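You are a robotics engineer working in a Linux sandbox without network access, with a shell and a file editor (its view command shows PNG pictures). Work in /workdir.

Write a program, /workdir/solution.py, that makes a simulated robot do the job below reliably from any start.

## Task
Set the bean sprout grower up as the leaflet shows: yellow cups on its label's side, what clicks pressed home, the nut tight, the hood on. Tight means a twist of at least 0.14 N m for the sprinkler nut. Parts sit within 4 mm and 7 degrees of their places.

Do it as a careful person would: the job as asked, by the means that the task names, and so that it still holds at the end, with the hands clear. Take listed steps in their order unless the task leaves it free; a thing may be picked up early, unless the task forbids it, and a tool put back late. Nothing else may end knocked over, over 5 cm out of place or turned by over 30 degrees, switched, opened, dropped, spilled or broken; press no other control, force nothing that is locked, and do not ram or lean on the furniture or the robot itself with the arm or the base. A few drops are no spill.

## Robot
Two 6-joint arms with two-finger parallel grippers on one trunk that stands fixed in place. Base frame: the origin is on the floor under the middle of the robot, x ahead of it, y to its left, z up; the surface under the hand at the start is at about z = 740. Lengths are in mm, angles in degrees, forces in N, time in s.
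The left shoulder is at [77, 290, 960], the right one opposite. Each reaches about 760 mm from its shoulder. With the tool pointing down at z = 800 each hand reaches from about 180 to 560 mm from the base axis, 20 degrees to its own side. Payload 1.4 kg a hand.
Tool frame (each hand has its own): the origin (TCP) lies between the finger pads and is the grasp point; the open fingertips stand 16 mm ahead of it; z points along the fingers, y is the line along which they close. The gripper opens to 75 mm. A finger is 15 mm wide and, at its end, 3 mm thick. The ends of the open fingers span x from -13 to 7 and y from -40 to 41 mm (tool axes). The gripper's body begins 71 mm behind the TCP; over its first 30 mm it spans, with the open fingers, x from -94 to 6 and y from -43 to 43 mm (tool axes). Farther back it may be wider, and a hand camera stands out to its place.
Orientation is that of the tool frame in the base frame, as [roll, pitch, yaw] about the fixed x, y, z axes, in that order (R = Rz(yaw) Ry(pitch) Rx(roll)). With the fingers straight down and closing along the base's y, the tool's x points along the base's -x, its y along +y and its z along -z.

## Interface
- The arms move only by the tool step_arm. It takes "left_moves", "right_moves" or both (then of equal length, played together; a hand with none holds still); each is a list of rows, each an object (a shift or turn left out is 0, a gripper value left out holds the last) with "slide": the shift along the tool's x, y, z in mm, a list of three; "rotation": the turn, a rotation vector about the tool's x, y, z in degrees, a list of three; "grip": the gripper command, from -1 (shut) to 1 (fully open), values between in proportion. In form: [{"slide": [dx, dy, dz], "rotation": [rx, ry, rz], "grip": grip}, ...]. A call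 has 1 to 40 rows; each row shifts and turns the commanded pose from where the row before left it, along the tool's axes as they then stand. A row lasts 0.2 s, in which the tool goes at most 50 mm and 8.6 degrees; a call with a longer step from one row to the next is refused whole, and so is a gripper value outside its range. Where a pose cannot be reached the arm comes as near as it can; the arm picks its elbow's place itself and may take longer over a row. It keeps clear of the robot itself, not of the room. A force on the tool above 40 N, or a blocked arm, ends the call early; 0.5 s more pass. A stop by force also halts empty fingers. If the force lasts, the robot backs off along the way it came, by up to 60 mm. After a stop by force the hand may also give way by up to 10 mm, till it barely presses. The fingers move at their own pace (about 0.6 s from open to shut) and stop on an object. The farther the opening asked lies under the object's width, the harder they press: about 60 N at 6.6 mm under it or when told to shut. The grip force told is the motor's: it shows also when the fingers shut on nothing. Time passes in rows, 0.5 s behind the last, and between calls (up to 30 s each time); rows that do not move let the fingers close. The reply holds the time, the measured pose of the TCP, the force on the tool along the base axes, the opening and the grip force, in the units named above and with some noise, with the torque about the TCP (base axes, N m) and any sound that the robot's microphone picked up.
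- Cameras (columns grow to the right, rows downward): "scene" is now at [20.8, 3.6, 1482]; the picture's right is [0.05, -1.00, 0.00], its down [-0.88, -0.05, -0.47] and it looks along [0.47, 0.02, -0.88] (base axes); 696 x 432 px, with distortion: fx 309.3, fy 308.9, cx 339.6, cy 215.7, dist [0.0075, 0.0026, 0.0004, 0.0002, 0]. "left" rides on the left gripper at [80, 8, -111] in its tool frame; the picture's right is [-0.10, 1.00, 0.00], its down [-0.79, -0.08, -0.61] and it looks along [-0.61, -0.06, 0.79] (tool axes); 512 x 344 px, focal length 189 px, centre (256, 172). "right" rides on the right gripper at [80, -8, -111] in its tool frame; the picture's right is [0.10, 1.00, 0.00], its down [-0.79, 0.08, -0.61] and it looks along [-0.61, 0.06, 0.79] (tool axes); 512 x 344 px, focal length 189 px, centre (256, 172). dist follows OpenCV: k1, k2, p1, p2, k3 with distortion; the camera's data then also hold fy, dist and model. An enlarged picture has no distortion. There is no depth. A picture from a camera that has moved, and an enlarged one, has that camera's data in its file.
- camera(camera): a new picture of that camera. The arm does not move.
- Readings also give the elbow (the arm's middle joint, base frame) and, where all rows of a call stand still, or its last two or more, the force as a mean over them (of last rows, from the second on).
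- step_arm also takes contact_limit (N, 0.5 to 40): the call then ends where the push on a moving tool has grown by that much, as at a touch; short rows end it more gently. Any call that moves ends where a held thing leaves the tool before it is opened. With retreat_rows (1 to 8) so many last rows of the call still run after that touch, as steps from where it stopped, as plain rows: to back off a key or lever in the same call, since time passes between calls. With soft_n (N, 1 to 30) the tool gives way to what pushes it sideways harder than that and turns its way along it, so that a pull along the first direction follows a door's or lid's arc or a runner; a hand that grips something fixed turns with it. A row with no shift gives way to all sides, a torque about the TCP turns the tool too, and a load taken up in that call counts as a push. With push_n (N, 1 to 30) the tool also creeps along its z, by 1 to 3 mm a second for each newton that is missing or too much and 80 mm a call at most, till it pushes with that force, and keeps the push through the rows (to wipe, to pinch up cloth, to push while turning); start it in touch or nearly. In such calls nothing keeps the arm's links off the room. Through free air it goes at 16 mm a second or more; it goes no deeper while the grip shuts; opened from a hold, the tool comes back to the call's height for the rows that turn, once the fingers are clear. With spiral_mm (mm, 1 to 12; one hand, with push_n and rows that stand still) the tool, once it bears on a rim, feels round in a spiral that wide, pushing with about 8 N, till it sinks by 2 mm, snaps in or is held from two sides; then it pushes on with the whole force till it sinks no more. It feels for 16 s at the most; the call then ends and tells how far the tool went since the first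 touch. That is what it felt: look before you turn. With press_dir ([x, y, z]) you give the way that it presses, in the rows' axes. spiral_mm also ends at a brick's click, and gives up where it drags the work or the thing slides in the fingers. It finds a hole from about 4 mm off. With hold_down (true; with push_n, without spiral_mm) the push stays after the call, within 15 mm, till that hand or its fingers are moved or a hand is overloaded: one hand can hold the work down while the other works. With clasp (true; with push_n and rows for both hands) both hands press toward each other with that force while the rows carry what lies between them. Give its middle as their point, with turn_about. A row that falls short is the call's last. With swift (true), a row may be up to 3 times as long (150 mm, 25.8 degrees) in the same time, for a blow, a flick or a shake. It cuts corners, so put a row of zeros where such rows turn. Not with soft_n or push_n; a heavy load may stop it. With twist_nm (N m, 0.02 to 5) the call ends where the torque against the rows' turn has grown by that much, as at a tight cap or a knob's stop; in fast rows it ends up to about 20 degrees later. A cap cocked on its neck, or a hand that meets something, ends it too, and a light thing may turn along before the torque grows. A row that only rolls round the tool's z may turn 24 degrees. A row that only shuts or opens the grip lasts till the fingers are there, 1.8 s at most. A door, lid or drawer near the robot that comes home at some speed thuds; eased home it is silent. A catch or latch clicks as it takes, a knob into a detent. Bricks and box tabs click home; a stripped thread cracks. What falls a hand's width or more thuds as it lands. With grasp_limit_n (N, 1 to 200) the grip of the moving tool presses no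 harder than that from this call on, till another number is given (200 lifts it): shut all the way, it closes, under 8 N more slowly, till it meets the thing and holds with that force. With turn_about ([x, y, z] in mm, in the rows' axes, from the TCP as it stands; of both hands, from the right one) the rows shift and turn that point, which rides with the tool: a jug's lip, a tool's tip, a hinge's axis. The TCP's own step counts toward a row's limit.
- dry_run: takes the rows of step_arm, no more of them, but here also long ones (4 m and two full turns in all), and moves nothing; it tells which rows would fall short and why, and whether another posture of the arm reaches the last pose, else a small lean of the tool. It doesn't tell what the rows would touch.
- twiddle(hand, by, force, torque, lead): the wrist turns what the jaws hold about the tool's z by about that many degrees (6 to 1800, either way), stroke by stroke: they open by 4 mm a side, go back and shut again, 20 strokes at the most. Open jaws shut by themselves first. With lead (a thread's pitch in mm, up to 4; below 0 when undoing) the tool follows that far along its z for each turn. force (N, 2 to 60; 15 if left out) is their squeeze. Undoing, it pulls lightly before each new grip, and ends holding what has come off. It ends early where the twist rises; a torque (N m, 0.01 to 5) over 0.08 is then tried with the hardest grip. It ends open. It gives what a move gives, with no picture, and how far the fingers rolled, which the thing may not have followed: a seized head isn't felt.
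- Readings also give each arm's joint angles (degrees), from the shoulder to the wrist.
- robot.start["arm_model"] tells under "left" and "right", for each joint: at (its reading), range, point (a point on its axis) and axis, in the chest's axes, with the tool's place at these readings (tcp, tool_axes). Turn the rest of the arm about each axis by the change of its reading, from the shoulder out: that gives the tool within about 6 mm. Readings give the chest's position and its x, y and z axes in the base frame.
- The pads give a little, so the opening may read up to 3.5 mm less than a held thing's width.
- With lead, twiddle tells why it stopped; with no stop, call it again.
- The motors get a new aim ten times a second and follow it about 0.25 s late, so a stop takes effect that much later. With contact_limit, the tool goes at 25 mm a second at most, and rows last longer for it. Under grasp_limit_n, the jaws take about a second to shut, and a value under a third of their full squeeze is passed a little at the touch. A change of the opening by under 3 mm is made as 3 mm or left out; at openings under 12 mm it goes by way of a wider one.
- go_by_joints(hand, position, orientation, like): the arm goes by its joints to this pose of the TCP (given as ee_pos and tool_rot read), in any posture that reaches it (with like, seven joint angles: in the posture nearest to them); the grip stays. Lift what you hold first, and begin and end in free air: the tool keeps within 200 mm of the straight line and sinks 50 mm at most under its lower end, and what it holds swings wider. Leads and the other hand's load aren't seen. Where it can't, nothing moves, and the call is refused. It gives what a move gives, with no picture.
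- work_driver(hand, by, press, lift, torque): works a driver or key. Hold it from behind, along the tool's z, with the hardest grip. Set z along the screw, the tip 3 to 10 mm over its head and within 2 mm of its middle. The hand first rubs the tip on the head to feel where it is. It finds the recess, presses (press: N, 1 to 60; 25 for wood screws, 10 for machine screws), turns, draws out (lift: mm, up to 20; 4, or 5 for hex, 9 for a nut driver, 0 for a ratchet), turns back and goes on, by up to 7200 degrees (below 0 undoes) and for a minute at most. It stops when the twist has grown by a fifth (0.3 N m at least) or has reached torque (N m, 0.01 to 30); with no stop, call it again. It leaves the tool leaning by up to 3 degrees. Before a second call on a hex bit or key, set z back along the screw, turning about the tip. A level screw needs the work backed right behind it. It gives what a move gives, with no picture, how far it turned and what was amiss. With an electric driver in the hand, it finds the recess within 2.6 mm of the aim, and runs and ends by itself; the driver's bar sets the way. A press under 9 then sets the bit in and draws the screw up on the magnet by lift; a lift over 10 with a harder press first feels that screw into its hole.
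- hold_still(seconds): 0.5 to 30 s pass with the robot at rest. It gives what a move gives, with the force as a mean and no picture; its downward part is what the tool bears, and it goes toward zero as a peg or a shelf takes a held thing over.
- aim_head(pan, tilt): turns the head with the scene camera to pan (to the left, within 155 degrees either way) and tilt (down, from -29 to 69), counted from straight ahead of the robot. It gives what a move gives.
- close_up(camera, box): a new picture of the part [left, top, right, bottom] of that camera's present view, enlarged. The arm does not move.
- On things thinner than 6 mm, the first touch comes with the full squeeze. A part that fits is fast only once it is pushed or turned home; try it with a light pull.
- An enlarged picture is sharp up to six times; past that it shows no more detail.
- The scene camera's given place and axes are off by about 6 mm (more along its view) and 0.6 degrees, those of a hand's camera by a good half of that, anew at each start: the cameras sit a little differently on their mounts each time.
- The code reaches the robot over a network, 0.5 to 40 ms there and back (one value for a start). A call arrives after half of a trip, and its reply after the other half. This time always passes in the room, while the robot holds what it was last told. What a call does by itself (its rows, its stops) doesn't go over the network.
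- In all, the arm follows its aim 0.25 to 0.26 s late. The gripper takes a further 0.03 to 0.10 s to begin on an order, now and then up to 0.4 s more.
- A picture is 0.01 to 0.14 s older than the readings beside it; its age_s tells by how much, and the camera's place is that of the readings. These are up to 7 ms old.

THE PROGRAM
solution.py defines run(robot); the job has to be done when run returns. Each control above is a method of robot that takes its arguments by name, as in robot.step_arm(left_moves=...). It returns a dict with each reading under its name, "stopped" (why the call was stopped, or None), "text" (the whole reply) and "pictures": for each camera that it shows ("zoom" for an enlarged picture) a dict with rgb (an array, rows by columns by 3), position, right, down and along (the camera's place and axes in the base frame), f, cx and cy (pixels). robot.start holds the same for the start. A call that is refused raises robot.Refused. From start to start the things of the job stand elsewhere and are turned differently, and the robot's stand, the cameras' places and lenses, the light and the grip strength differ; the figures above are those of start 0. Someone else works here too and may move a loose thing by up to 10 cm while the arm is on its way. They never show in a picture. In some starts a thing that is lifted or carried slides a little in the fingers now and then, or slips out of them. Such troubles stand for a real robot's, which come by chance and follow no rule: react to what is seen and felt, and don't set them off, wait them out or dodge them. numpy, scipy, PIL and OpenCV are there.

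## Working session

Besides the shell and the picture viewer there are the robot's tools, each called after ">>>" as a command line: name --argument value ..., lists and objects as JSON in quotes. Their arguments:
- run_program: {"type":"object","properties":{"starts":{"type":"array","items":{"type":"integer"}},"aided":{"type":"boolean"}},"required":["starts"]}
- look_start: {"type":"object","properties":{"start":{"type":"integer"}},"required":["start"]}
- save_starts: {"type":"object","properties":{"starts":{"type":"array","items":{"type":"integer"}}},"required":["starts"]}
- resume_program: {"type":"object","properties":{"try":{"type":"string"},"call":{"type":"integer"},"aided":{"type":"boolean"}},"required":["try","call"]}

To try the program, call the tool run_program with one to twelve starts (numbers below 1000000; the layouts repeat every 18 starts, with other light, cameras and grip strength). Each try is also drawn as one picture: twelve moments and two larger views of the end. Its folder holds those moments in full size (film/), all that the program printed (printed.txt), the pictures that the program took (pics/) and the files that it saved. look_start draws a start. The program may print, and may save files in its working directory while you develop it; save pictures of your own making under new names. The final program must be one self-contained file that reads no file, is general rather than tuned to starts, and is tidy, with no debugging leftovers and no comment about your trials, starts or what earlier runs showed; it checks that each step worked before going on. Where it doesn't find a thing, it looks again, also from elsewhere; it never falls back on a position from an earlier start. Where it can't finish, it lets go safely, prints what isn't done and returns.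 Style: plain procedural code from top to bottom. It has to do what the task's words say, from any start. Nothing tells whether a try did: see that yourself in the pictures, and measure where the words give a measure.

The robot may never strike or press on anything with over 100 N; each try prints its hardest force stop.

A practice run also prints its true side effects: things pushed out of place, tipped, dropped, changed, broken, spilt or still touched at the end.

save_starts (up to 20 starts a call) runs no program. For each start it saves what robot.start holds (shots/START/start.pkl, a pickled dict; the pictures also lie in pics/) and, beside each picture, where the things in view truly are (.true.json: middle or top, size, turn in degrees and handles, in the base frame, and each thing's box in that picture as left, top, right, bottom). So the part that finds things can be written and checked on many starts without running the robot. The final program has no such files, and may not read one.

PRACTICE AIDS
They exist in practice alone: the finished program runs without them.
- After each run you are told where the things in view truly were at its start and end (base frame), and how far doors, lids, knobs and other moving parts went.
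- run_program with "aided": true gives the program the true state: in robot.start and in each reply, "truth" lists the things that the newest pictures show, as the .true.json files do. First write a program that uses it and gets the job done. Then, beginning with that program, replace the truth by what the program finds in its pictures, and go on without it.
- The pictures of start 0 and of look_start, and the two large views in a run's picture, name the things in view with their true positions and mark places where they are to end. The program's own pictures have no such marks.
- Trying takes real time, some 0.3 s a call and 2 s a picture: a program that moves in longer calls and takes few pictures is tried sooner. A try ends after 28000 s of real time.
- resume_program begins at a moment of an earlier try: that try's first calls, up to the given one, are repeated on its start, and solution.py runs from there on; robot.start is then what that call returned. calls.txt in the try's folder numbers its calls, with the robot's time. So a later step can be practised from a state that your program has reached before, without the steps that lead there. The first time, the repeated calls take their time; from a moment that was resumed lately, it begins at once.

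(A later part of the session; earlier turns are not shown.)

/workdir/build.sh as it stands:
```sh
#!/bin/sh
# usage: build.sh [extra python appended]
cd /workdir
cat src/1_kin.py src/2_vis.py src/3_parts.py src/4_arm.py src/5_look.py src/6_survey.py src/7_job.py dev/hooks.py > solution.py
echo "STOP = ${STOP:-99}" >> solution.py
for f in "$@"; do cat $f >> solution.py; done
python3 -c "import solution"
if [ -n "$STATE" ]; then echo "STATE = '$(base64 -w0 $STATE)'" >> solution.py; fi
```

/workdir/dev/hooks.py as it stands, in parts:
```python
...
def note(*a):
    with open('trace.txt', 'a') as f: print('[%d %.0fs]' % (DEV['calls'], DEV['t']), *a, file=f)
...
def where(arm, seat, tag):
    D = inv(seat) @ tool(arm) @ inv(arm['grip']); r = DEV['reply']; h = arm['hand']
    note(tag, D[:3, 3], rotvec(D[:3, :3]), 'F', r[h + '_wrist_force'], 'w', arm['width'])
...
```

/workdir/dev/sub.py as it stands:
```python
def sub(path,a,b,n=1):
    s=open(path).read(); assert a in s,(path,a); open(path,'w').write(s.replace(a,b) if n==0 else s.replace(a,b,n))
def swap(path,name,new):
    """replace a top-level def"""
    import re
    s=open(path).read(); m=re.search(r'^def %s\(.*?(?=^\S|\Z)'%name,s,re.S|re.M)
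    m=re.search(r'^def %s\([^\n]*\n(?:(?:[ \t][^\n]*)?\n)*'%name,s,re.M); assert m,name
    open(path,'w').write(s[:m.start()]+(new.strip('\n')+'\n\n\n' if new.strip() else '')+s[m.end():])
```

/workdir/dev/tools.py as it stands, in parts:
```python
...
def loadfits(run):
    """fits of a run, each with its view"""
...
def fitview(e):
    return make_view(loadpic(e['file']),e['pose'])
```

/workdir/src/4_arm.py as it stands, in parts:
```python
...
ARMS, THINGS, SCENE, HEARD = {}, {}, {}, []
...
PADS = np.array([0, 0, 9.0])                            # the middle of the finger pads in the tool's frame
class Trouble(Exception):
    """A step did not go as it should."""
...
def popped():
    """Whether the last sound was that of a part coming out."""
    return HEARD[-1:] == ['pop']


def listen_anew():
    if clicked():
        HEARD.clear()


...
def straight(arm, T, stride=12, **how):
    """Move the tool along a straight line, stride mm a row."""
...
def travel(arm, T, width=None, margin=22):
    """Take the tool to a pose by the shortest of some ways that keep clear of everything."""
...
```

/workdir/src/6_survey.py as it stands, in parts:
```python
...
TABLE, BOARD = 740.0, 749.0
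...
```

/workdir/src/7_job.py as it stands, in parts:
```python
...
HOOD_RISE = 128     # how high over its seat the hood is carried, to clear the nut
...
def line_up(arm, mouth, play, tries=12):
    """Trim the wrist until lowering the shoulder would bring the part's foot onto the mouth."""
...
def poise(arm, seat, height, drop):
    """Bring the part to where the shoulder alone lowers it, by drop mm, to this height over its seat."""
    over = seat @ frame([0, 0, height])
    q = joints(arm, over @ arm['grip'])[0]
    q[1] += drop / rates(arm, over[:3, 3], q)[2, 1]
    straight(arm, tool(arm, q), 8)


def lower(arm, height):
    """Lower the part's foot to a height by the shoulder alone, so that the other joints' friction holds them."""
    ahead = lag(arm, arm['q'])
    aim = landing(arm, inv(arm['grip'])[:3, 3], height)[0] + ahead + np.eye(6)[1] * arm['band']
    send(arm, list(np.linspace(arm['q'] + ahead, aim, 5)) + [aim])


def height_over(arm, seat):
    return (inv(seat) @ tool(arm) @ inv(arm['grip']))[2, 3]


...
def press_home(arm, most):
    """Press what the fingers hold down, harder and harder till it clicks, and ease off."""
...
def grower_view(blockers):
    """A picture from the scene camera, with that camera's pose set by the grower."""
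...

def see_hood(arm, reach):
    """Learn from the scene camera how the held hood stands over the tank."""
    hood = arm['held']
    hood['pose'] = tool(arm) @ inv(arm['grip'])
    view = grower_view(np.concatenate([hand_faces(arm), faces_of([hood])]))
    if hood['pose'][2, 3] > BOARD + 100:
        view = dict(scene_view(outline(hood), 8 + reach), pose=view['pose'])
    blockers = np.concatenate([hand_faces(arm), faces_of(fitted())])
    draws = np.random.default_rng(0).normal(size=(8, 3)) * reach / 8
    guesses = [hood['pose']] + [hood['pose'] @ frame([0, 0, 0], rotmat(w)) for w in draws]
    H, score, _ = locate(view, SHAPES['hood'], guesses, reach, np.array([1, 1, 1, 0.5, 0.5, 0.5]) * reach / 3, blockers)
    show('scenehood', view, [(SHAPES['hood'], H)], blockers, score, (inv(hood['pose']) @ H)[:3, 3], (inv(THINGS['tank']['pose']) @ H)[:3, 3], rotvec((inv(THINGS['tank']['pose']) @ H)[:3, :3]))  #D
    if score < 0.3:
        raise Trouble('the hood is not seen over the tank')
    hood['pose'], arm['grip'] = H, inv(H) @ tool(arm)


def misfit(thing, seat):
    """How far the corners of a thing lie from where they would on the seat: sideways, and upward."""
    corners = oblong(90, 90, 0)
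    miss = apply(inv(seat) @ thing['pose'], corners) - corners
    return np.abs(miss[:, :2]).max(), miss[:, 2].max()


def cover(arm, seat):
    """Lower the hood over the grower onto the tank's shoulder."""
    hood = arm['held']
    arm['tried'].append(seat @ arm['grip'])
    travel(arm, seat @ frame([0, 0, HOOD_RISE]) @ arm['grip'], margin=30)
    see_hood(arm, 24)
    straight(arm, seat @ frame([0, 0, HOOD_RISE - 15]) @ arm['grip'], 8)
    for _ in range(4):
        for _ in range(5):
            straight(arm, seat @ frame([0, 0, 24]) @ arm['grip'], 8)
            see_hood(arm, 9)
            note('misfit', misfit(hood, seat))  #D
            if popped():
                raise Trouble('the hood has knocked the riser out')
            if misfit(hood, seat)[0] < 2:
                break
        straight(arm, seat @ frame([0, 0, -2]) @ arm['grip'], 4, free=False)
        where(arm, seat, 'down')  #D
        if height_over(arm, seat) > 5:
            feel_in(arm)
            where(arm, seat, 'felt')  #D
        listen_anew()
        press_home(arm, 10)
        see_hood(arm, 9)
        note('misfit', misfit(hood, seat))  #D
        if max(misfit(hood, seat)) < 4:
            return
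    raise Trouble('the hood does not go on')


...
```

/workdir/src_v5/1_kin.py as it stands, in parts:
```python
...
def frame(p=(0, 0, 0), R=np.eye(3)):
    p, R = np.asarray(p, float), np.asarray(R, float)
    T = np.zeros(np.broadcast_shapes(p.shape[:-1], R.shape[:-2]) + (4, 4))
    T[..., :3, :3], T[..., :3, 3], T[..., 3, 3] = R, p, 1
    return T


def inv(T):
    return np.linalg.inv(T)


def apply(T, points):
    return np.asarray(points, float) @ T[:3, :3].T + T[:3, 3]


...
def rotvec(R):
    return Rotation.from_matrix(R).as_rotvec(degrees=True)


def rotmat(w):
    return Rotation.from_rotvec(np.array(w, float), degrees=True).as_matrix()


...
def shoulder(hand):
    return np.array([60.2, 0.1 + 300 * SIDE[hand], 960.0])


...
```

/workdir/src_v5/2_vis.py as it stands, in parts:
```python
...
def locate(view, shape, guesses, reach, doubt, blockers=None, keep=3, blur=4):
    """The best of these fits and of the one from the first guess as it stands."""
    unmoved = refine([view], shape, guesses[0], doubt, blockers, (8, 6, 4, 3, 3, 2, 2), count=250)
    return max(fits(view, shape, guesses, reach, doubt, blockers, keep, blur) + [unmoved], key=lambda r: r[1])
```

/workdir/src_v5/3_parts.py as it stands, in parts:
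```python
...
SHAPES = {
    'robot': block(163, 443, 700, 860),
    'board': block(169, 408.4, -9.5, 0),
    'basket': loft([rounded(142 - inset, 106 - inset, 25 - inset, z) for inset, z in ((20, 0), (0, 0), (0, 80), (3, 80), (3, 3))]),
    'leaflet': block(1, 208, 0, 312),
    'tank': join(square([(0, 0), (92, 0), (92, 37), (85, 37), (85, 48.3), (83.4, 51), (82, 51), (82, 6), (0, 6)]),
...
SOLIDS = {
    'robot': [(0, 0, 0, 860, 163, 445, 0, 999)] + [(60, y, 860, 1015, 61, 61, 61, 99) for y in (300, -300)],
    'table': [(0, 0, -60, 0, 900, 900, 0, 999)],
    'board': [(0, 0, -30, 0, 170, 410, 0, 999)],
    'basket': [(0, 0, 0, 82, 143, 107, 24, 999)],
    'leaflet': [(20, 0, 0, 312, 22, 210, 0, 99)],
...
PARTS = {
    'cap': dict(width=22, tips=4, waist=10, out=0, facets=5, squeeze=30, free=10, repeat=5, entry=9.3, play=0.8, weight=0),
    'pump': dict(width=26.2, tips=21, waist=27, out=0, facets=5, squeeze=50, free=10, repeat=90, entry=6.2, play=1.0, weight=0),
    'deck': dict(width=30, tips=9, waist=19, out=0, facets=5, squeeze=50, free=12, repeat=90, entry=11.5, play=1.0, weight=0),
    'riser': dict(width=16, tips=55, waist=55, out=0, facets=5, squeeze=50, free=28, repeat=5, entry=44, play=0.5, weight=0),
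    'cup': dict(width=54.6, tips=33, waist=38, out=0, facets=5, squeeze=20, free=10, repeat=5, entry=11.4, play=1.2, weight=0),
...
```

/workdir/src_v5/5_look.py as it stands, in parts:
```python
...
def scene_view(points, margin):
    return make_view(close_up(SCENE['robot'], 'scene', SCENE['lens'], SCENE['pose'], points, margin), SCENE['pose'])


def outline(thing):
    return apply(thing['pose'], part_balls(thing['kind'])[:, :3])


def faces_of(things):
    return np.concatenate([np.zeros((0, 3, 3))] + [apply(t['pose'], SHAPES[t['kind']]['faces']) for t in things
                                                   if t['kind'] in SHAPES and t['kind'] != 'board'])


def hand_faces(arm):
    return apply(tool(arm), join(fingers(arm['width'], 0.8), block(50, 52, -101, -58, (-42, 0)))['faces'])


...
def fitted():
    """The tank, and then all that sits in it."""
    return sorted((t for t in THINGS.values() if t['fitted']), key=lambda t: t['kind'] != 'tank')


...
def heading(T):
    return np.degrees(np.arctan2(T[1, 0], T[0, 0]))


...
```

```bash
cd /workdir && cp -r src src_v6 && cat > /tmp/p.py <<'EOF'
exec(open('/workdir/dev/sub.py').read())
swap('src/7_job.py','see_hood','''def see_hood(arm):
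    """Learn from the scene camera how the held hood stands over the tank; where it has swung in the fingers, seek it more widely."""
    hood, pads = arm['held'], tool(arm) @ frame(PADS)
    hood['pose'] = tool(arm) @ inv(arm['grip'])
    view = grower_view(np.concatenate([hand_faces(arm), faces_of([hood])]))
    if hood['pose'][2, 3] > BOARD + 100:
        view = dict(scene_view(outline(hood), 32), pose=view['pose'])
    blockers = np.concatenate([hand_faces(arm), faces_of(fitted())])
    for reach, count in ((9, 8), (24, 64)):
        swings = np.vstack([np.zeros(3), np.random.default_rng(0).normal(size=(count, 3))]) * reach / 8 * [1, 2, 1]
        guesses = pads @ frame(R=rotmat(swings)) @ inv(pads) @ hood['pose']
        H, score, _ = locate(view, SHAPES['hood'], guesses, reach, np.array([2, 2, 2, 1, 1, 1]) * reach / 6, blockers, 2 + count // 8)
        show('scenehood', view, [(SHAPES['hood'], H)], blockers, score, (inv(hood['pose']) @ H)[:3, 3], (inv(THINGS['tank']['pose']) @ H)[:3, 3], rotvec((inv(THINGS['tank']['pose']) @ H)[:3, :3]))  #D
        if score > 0.57:
            break
    if score < 0.4:
        raise Trouble('the hood is not seen over the tank')
    hood['pose'], arm['grip'] = H, inv(H) @ tool(arm)
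''')
swap('src/7_job.py','cover','''def cover(arm, seat):
    """Lower the hood over the grower, round the tank's lip and onto its shoulder."""
    hood, entry = arm['held'], PARTS['hood']['entry']
    arm['tried'].append(seat @ arm['grip'])
    travel(arm, seat @ frame([0, 0, HOOD_RISE]) @ arm['grip'], margin=30)
    see_hood(arm)
    straight(arm, seat @ frame([0, 0, HOOD_RISE - 15]) @ arm['grip'], 8)
    for skew in np.linspace(0.8, 1.6, 9):
        poise(arm, seat, entry, 11)
        see_hood(arm)
        if popped():
            raise Trouble('the hood has knocked the riser out')
        if abs(heading(inv(seat) @ hood['pose'])) > skew or misfit(hood, seat)[0] > 6:
            continue
        line_up(arm, apply(seat, [0, 0, entry]), PARTS['hood']['play'])
        lower(arm, seat[2, 3] + entry - 9)
        where(arm, seat, 'lowered')  #D
        if height_over(arm, seat) > entry - 4:
            continue
        straight(arm, seat @ frame([0, 0, -2]) @ arm['grip'], 4, free=False)
        where(arm, seat, 'down')  #D
        listen_anew()
        press_home(arm, 6)
        see_hood(arm)
        note('misfit', misfit(hood, seat))  #D
        if max(misfit(hood, seat)) < 4:
            return
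    raise Trouble('the hood does not go on')
''')
EOF
python3 /tmp/p.py; grep -n "^def frame" -A8 src/1_kin.py
cat > dev/h7.py <<'EOF'
exec(open('/workdir/dev/env.py').read())
for f in ('4_arm','5_look','6_survey','7_job'): exec(open('/workdir/src/%s.py'%f).read())
def show(tag,view,items,blockers,score,*more): print('      ',tag,'%.2f'%score,*more)
E=loadfits('runs/050_start108')
for n in (289,299,301,305,309,311,313):
    e=E[n]; view=fitview(e); THINGS.clear()
    for k,(kind,pose,ft) in e['things'].items(): THINGS[k]=dict(name=k,kind=kind,pose=pose,fitted=ft,solids=SOLIDS[kind])
    a=[a for a in e['arms'].values() if a['held']][0]
    tool=lambda arm:a['tool']; grower_view=lambda b:view; scene_view=lambda *x:view
    arm=dict(held=THINGS['hood'],grip=inv(THINGS['hood']['pose'])@a['tool'],width=a['width'])
    print(n)
    try: see_hood(arm)
    except Trouble as t: print(t)
EOF
time python3 dev/h7.py
```

```text
22:def frame(p=(0, 0, 0), R=np.eye(3)):
23-    p, R = np.asarray(p, float), np.asarray(R, float)
24-    T = np.zeros(np.broadcast_shapes(p.shape[:-1], R.shape[:-2]) + (4, 4))
25-    T[..., :3, :3], T[..., :3, 3], T[..., 3, 3] = R, p, 1
26-    return T
27-
28-
29-def inv(T):
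30-    return np.linalg.inv(T)
289
       scenehood 0.68 [ 0.58 -3.02 -0.9 ] [ -1.9   -2.92 159.86] [-1.39  1.14  0.51]
299
       scenehood 0.63 [ 0.68 -1.22  0.76] [ 0.56  0.55 61.67] [ 0.31 -0.08 -0.62]
301
       scenehood 0.31 [-0.99  1.42  0.31] [27.25 21.04 49.88] [ 5.76 -5.68  0.77]
       scenehood 0.67 [-19.32 -10.89   2.22] [ 9.02  8.47 49.04] [-2.1   2.57  1.2 ]
305
       scenehood 0.40 [-0.35 -4.98  1.47] [ 1.   -5.29 64.47] [-2.6   1.03  0.01]
       scenehood 0.52 [-21.48  -4.14   1.26] [-20.13  -4.38  64.21] [-1.93  8.63  0.16]
309
       scenehood 0.44 [-1.19 -0.42 -0.49] [-0.73  1.36 62.57] [1.29 1.05 0.34]
       scenehood 0.48 [-8.93  1.99 -2.56] [-8.46  3.74 60.45] [2.47 4.36 1.1 ]
311
       scenehood 0.31 [4.46 9.2  1.24] [51.58 28.81 56.49] [  6.33 -14.25   0.6 ]
       scenehood 0.44 [12.89  5.17  4.99] [58.97 24.42 61.74] [  9.04 -14.89   0.93]
313
       scenehood 0.32 [  2.37 -11.37   2.9 ] [10.29 -0.96 69.25] [-1.33 -0.85 -0.03]
       scenehood 0.63 [-27.83 -13.04   2.63] [-19.88  -2.63  68.1 ] [-2.96  9.58  0.73]
real	0m12.357s
user	0m24.013s
sys	0m0.215s
```

```bash
cd /workdir && cat > /tmp/p.py <<'EOF'
exec(open('/workdir/dev/sub.py').read())
sub('src/7_job.py',"""    for reach, count in ((9, 8), (24, 64)):
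        swings = np.vstack([np.zeros(3), np.random.default_rng(0).normal(size=(count, 3))]) * reach / 8 * [1, 2, 1]
""","""    for reach, spread, count in ((9, [1, 1.5, 1], 8), (20, [1.7, 9, 1.7], 80)):
        swings = np.vstack([np.zeros(3), np.random.default_rng(0).normal(size=(count, 3))]) * spread
""")
sub('src/7_job.py',"""    if score < 0.4:
        raise Trouble('the hood is not seen""","""    if score < 0.45:
        raise Trouble('the hood is not seen""")
EOF
python3 /tmp/p.py; python3 dev/h7.py; ls runs/050_start108/state_*; ls runs/050_start96/state_*nut* runs/047_start76/state_*nut*
```

```text
289
       scenehood 0.68 [ 0.58 -3.02 -0.9 ] [ -1.9   -2.92 159.86] [-1.39  1.14  0.51]
299
       scenehood 0.63 [ 0.68 -1.22  0.76] [ 0.56  0.55 61.67] [ 0.31 -0.08 -0.62]
301
       scenehood 0.31 [-0.99  1.42  0.31] [27.25 21.04 49.88] [ 5.76 -5.68  0.77]
       scenehood 0.68 [-19.21 -10.87   2.03] [ 9.15  8.5  48.86] [-2.08  2.56  1.2 ]
305
       scenehood 0.38 [ 0.43 -4.51  0.7 ] [ 1.77 -4.82 63.69] [-2.37  0.88 -0.1 ]
       scenehood 0.53 [-21.55  -3.02   1.1 ] [-20.2   -3.27  64.05] [-1.43  8.7   0.53]
309
       scenehood 0.44 [-1.19 -0.42 -0.49] [-0.73  1.36 62.57] [1.29 1.05 0.34]
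       scenehood 0.51 [-19.88   3.65   3.1 ] [-19.47   5.33  66.03] [-2.4   6.99 -2.1 ]
311
       scenehood 0.32 [3.75 9.14 0.58] [51.05 28.81 55.69] [  6.17 -13.23   0.84]
       scenehood 0.57 [-37.69 -16.01   4.79] [ 9.85  3.92 48.56] [-3.61  2.99  1.99]
313
       scenehood 0.31 [ 1.31 -5.13  0.82] [ 9.29  5.35 67.35] [ 2.47 -2.   -1.4 ]
       scenehood 0.63 [-27.83 -13.03   2.61] [-19.87  -2.63  68.08] [-2.96  9.58  0.73]
runs/050_start108/state_0071_drain_cap.pkl
runs/050_start108/state_0102_pump.pkl
runs/050_start108/state_0130_deck.pkl
runs/050_start108/state_0166_riser.pkl
runs/050_start108/state_0196_far_left_cup.pkl
runs/050_start108/state_0228_far_right_cup.pkl
runs/050_start108/state_0268_near_left_cup.pkl
runs/050_start108/state_0297_near_right_cup.pkl
runs/050_start108/state_0336_far_left_weight.pkl
runs/050_start108/state_0370_far_right_weight.pkl
runs/050_start108/state_0397_near_left_weight.pkl
runs/050_start108/state_0432_near_right_weight.pkl
runs/050_start108/state_0467_cross.pkl
runs/050_start108/state_0493_nuton.pkl
runs/050_start108/state_0735_nut.pkl
runs/050_start108/state_0825_hood.pkl
runs/047_start76/state_0543_nuton.pkl
runs/047_start76/state_0711_nut.pkl
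runs/050_start96/state_0594_nuton.pkl
runs/050_start96/state_0910_nut.pkl
```

```bash
cd /workdir && cat > dev/x8.py <<'EOF'
_cover = cover
def cover(arm, seat):
    for k in range(8):
        note('ROUND', k)
        _cover(arm, seat)
        if k < 7:
            straight(arm, seat @ frame([0, 0, 30]) @ arm['grip'], 4, free=False)
            straight(arm, seat @ frame([0, 0, HOOD_RISE + 10]) @ arm['grip'], 10)
            straight(arm, seat @ frame([*np.random.default_rng(k).normal(size=2) * 15, HOOD_RISE + 10]) @ arm['grip'], 10)
EOF
STATE=runs/050_start108/state_0735_nut.pkl ./build.sh dev/x8.py
```

```text
(no output)
```

>>> resume_program --try "050_start108" --call 735

```text
start 108: the program ran to its end; ended at 1454 s after 165 calls; force stops 0; side effects: none; picture: runs/051_start108/film.png
truly, at the start (base frame, mm): cup deck middle [451.0, 197.0, 764.0], turned -90.0 degrees; soybean cup middle [287.0, 322.0, 776.0], turned -100.0 degrees; bean weight middle [305.0, 155.0, 764.0], turned -90.0 degrees; soybean cup middle [329.0, -155.0, 776.0], turned 39.0 degrees; bean weight middle [243.0, 77.0, 763.0], turned -180.0 degrees; mung bean cup middle [306.0, -241.0, 776.0], turned -90.0 degrees; bean weight middle [255.0, 2.0, 764.0], turned 113.0 degrees; mung bean cup middle [305.0, 240.0, 776.0], turned -90.0 degrees; bean weight middle [305.0, -76.0, 764.0], turned -90.0 degrees; sprinkler cross middle [305.0, -355.0, 762.0], turned -90.0 degrees; smoked hood middle [480.0, -222.0, 813.0], turned -90.0 degrees; drain cap middle [515.0, -393.0, 759.0], turned -2.0 degrees; water pump middle [505.0, 402.0, 764.0], turned 162.0 degrees; riser pipe middle [450.0, 362.0, 802.0], turned -90.0 degrees; sprinkler nut middle [450.0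, -389.0, 756.0], turned 2.0 degrees; grey sprouter board middle [420.0, 0.0, 754.0], turned -90.0 degrees
truly, at the end (base frame, mm): cup deck middle [479.0, 0.0, 804.0], turned -90.0 degrees; soybean cup middle [438.0, 41.0, 809.0], turned -144.0 degrees; bean weight middle [519.0, 39.0, 837.0], turned -91.0 degrees; soybean cup middle [439.0, -41.0, 809.0], turned 52.0 degrees; bean weight middle [438.0, 41.0, 837.0], turned -115.0 degrees; mung bean cup middle [518.0, -40.0, 809.0], turned -138.0 degrees; bean weight middle [519.0, -40.0, 837.0], turned 66.0 degrees; mung bean cup middle [520.0, 40.0, 809.0], turned -36.0 degrees; bean weight middle [440.0, -40.0, 837.0], turned -95.0 degrees; sprinkler cross middle [480.0, 1.0, 862.0], turned -176.0 degrees; smoked hood middle [480.0, -1.0, 849.0], turned -90.0 degrees; drain cap middle [480.0, -48.0, 765.0], turned -29.0 degrees; water pump middle [480.0, 0.0, 770.0], turned 90.0 degrees; riser pipe middle [480.0, 0.0, 829.0], turned 25.0 degrees; sprinkler nut middle [480.0, 0.0, 875.0], turned 101.0 degrees
```

```bash
cd /workdir; cat > dev/hd.sh <<'EOF'
sed 's/np.float64//g' $1/trace.txt | sed 's/[][(),]/ /g' | awk '/ROUND|=====/{printf "\n"} /scenehood/{printf "H%.2f(%.1f %.1f %.0f y%.1f) ",$5,$9,$10,$11,$14} / line /{printf "l(%.1f %.1f) ",$4,$5} /misfit/{printf "M%.1f/%.0f ", $4,$5} / down | lowered /{printf "%s(%.1f %.1f %.0f) ", $3,$4,$5,$6} /TROUBLE/{print}'
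EOF
sh dev/hd.sh $(ls -d runs/051*)
```

```text
H0.67(-1.9 -4.1 157 y0.5) H0.65(0.6 0.5 57 y-0.3) l(1.1 0.8) l(0.6 1.1) l(-2.1 -1.5) l(-0.9 -0.4) l(-1.1 -0.1) l(-1.0 -0.4) l(0.7 1.0) l(1.6 1.4) l(1.4 1.4) l(0.4 0.4) lowered(-0.3 -0.9 9) down(0.6 1.3 -1) H0.66(0.5 1.9 34 y0.7) M3.0/-1 
H0.68(-3.5 -1.4 161 y-0.6) H0.65(2.8 0.8 61 y-0.2) l(-0.1 1.1) l(0.6 -0.2) lowered(-1.4 -0.6 8) down(1.1 0.2 1) H0.69(-0.6 -0.6 35 y-0.1) M0.7/-0 
H0.67(-4.5 1.5 160 y-0.0) H0.62(0.5 -1.2 60 y0.2) l(2.0 3.1) l(-0.2 -0.7) lowered(-1.9 -0.6 6) down(-1.4 1.6 0) H0.69(0.9 -0.4 35 y0.1) M1.0/0 
H0.68(-1.9 -3.4 160 y-0.3) H0.61(2.4 -0.1 58 y-0.4) l(-0.3 1.5) l(-1.7 -1.3) l(-1.1 -0.3) l(3.2 2.3) l(-0.2 -0.5) lowered(-1.8 -1.0 4) down(0.1 -0.5 1) H0.68(-0.5 0.6 35 y0.5) M1.3/-1 
H0.69(-2.7 -0.1 162 y-0.5) H0.63(0.4 1.7 60 y0.1) l(2.0 -0.0) l(0.7 -0.8) l(0.5 -0.5) lowered(-1.6 0.1 9) down(1.2 0.1 1) H0.68(0.1 -0.3 35 y-0.3) M0.8/-1 
H0.67(-5.8 2.9 159 y0.3) H0.64(0.2 1.0 57 y0.2) l(1.7 0.4) l(1.2 -0.9) l(-0.9 -1.2) l(-0.8 -1.5) l(1.6 0.6) l(0.9 -0.2) lowered(-1.7 0.7 7) down(-0.8 -1.9 1) H0.63(-1.2 -1.6 34 y0.4) M2.2/-1 
H0.69(-6.0 -2.8 156 y-0.3) H0.66(-0.6 0.4 58 y0.1) l(2.7 1.1) l(-1.2 -0.9) l(0.7 0.0) lowered(-1.3 -0.6 9) down(-1.4 -0.6 -1) H0.65(-1.3 0.1 35 y0.4) M2.0/-1 
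H0.67(-8.2 1.6 158 y0.2) H0.64(1.1 0.2 62 y0.1) l(1.8 1.8) l(1.1 0.5) l(1.5 -0.4) l(1.9 0.4) l(1.7 0.5) l(-0.3 0.3) lowered(-1.4 0.2 6) down(-0.8 1.4 1) H0.67(-0.5 -1.2 35 y-0.1) M1.3/-0 
```

```bash
cd /workdir && cat build.sh && ./build.sh && wc -l src/* solution.py && cat dev/hooks.py
```

```text
#!/bin/sh
# usage: build.sh [extra python appended]
cd /workdir
cat src/1_kin.py src/2_vis.py src/3_parts.py src/4_arm.py src/5_look.py src/6_survey.py src/7_job.py dev/hooks.py > solution.py
echo "STOP = ${STOP:-99}" >> solution.py
for f in "$@"; do cat $f >> solution.py; done
python3 -c "import solution"
if [ -n "$STATE" ]; then echo "STATE = '$(base64 -w0 $STATE)'" >> solution.py; fi
   121 src/1_kin.py
   248 src/2_vis.py
   123 src/3_parts.py
   299 src/4_arm.py
   145 src/5_look.py
   372 src/6_survey.py
   688 src/7_job.py
  2091 solution.py
  4087 total

# ================================================================ development hooks
import pickle, time
np.set_printoptions(precision=2, suppress=True, linewidth=200)
DEV = dict(n=0, calls=0, t=0, fits=[])
def note(*a):
    with open('trace.txt', 'a') as f: print('[%d %.0fs]' % (DEV['calls'], DEV['t']), *a, file=f)
def begin_log(robot):
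    for name in ('step_arm', 'go_by_joints', 'close_up', 'camera', 'aim_head', 'hold_still', 'twiddle'):
        def wrap(f):
            def g(**k):
                DEV['calls'] += 1
                r = f(**k)
                if 'truth' in r: DEV['truth'] = r['truth']
                return r
            return g
        setattr(robot, name, wrap(getattr(robot, name)))
def log_reply(arm, control, reply):
    DEV['t'] = reply['t']; DEV['reply'] = reply
    if reply['t'] > LIMIT: raise TimeUp()
    extra = [l for l in reply['text'].split('\n') if l.split(':')[0] not in reply and 'joints allow' not in l and l.strip()]
    if np.abs(arm['q'] - arm['aim']).max() > 8 and control == 'step_arm':
        note('LAG', arm['q'], arm['aim'], [l for l in reply['text'].split('\n') if not l.startswith(('left', 'right', 'chest', 'head'))], reply[arm['hand'] + '_wrist_force'])
    known = ('t', 'stopped', 'text', 'pictures', 'truth', 'chest position', 'chest axes', 'head pan, tilt')
    extra += ['%s=%s' % kv for kv in reply.items() if kv[0] not in known and not kv[0].startswith(('left', 'right'))]
    extra = [e for e in extra if not e.startswith(('stops so far', 'stopped in'))]
    if reply['stopped'] or extra: note('REPLY', control, reply['stopped'], extra)
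def where(arm, seat, tag):
    D = inv(seat) @ tool(arm) @ inv(arm['grip']); r = DEV['reply']; h = arm['hand']
    note(tag, D[:3, 3], rotvec(D[:3, :3]), 'F', r[h + '_wrist_force'], 'w', arm['width'])
def show(tag, view, items, blockers, score, *more):
    DEV['n'] += 1
    im = np.ascontiguousarray((255 * (view['rgb'] / 255.) ** 0.7).astype(np.uint8)[..., ::-1])
    for shape, T in items:
        p, _ = edge_points(view, shape, T, blockers, 250)
        for u in pixels(view, apply(inv(view['pose']) @ T, p)):
            cv2.circle(im, tuple(np.round(u * 16).astype(int).tolist()), 8, (255, 255, 0), -1, cv2.LINE_AA, 4)
    cv2.imwrite('v%03d_%s.jpg' % (DEV['n'], tag), im)
    note('v%03d' % DEV['n'], tag, '%.2f' % score, *more)
    with open('fits.pkl', 'ab') as f:
        pickle.dump(dict(n=DEV['n'], tag=tag, call=DEV['calls'], pose=view['pose'], T=items[0][1], score=score,
                         things={k: (t['kind'], t['pose'], t['fitted']) for k, t in THINGS.items()},
                         arms={h: dict(tool=tool(a), width=a['width'], q=a['q'], held=a['held'] and a['held']['name']) for h, a in ARMS.items()},
                         f=view['f'], centre=view['centre']), f)
def checkpoint(name, done):
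    state = dict(calls=DEV['calls'], things=THINGS, done=done, heard=HEARD, scene={k: v if k != 'lens' else dict({a: v[a] for a in ('f', 'size', 'centre', 'pose', 'grey')}, tone=v['tone'].clip(0, 255).astype(np.uint8)) for k, v in SCENE.items() if k != 'robot'},
                 arms={h: {k: (v if k != 'lens' else {a: v[a] for a in ('f', 'size', 'centre')}) for k, v in a.items() if k != 'robot'} for h, a in ARMS.items()})
    pickle.dump(state, open('state_%04d_%s.pkl' % (DEV['calls'], name.replace(' ', '_')), 'wb'))
    note('checkpoint', name)
STATE = None
def resume(robot, done):
    if STATE is None: return False
    import base64
    s = pickle.loads(base64.b64decode(STATE)); THINGS.update(s['things']); SCENE.update(s['scene']); SCENE['robot'] = robot; done.update(s['done']); SCENE['lens']['tone'] = np.float32(SCENE['lens']['tone']); DEV['calls'] = s['calls']
    for h, a in s['arms'].items(): ARMS[h] = dict(dict(shut=False), **a, robot=robot)
    if 'robot' not in THINGS: THINGS['robot'] = dict(name='robot', kind='robot', pose=frame(), fitted=False)
    for t in THINGS.values(): t['solids'] = SOLIDS.get(t['kind'], t.get('solids'))
    return True
def truth_nut(thread, gap, skew):
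    d = {t['name'][-5:]: t['yaw'] for t in DEV.get('truth', []) if any(k in t['name'] for k in ('nut', 'cross', 'tank', 'riser'))}
    note('thread %.2f gap %.2f skew %.1f' % (thread, gap, skew), d, 'rel', (d.get('r nut', 0) - d.get(' pipe', 0) + 180) % 360 - 180)

NAMES = {'cup deck': 'deck', 'soybean cup': 'yellow cup', 'mung bean cup': 'green cup', 'bean weight': 'weight', 'sprinkler cross': 'cross','smoked hood': 'hood', 'drain cap': 'cap', 'water pump': 'pump', 'riser pipe': 'riser', 'sprinkler nut': 'nut'}
def report(robot):
    note('stock', 'missing', missing(), '; '.join('%s %s %.0f' % (k, centre(t).round().astype(int).tolist(), tilt(t['pose'])) for k, t in THINGS.items() if t['name'] in KIT))
_new_arm = new_arm
def new_arm(robot, hand):
    return _new_arm(robot, hand) if STATE is None else None

def log_lag(arm, way):
    if arm['astray'] or not way[1:4].any(): return
    unit_wind = wind_up(arm, arm['q'], apply(tool(arm), PADS), 1)
    with open('lag.txt', 'a') as f:
        print(arm['hand'], arm['held']['kind'] if arm['held'] else 'none', *np.r_[way, arm['aim'] - arm['q'], unit_wind, arm['band'], arm['q']].round(3), file=f)
def seen_bias(arm, base, place):
    kind = arm['held']['kind']
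    if kind not in ('riser', 'cross', 'nut', 'cap', 'pump'): return
    seat = look_at_work(arm, base) @ place
    P = arm['held']['pose']
    eye = (tool(arm) @ arm['mount'])[:3, 3]
    for z in (0, PARTS[kind]['entry']):
        foot = apply(P, [0, 0, z]); off = foot - apply(seat, [0, 0, z]); along = unit((foot - eye) * [1, 1, 0])
        note('SEEN', kind, 'z%.0f along %.2f across %.2f up %.2f' % (z, off @ along, off @ np.cross(UP, along), off[2]), 'tilt', rotvec((inv(seat) @ P)[:3, :3]))
def true_lean():
    return [(t['name'], t['centre'], t['tilt']) for t in DEV.get('truth', []) if t['name'] in ('riser pipe', 'sprinkler nut')]
def probe(arm):
    return False

LIMIT = 2400
class TimeUp(Exception): pass
_run = run
def run(robot):
    try: _run(robot)
    except TimeUp: print('dev time limit')
```

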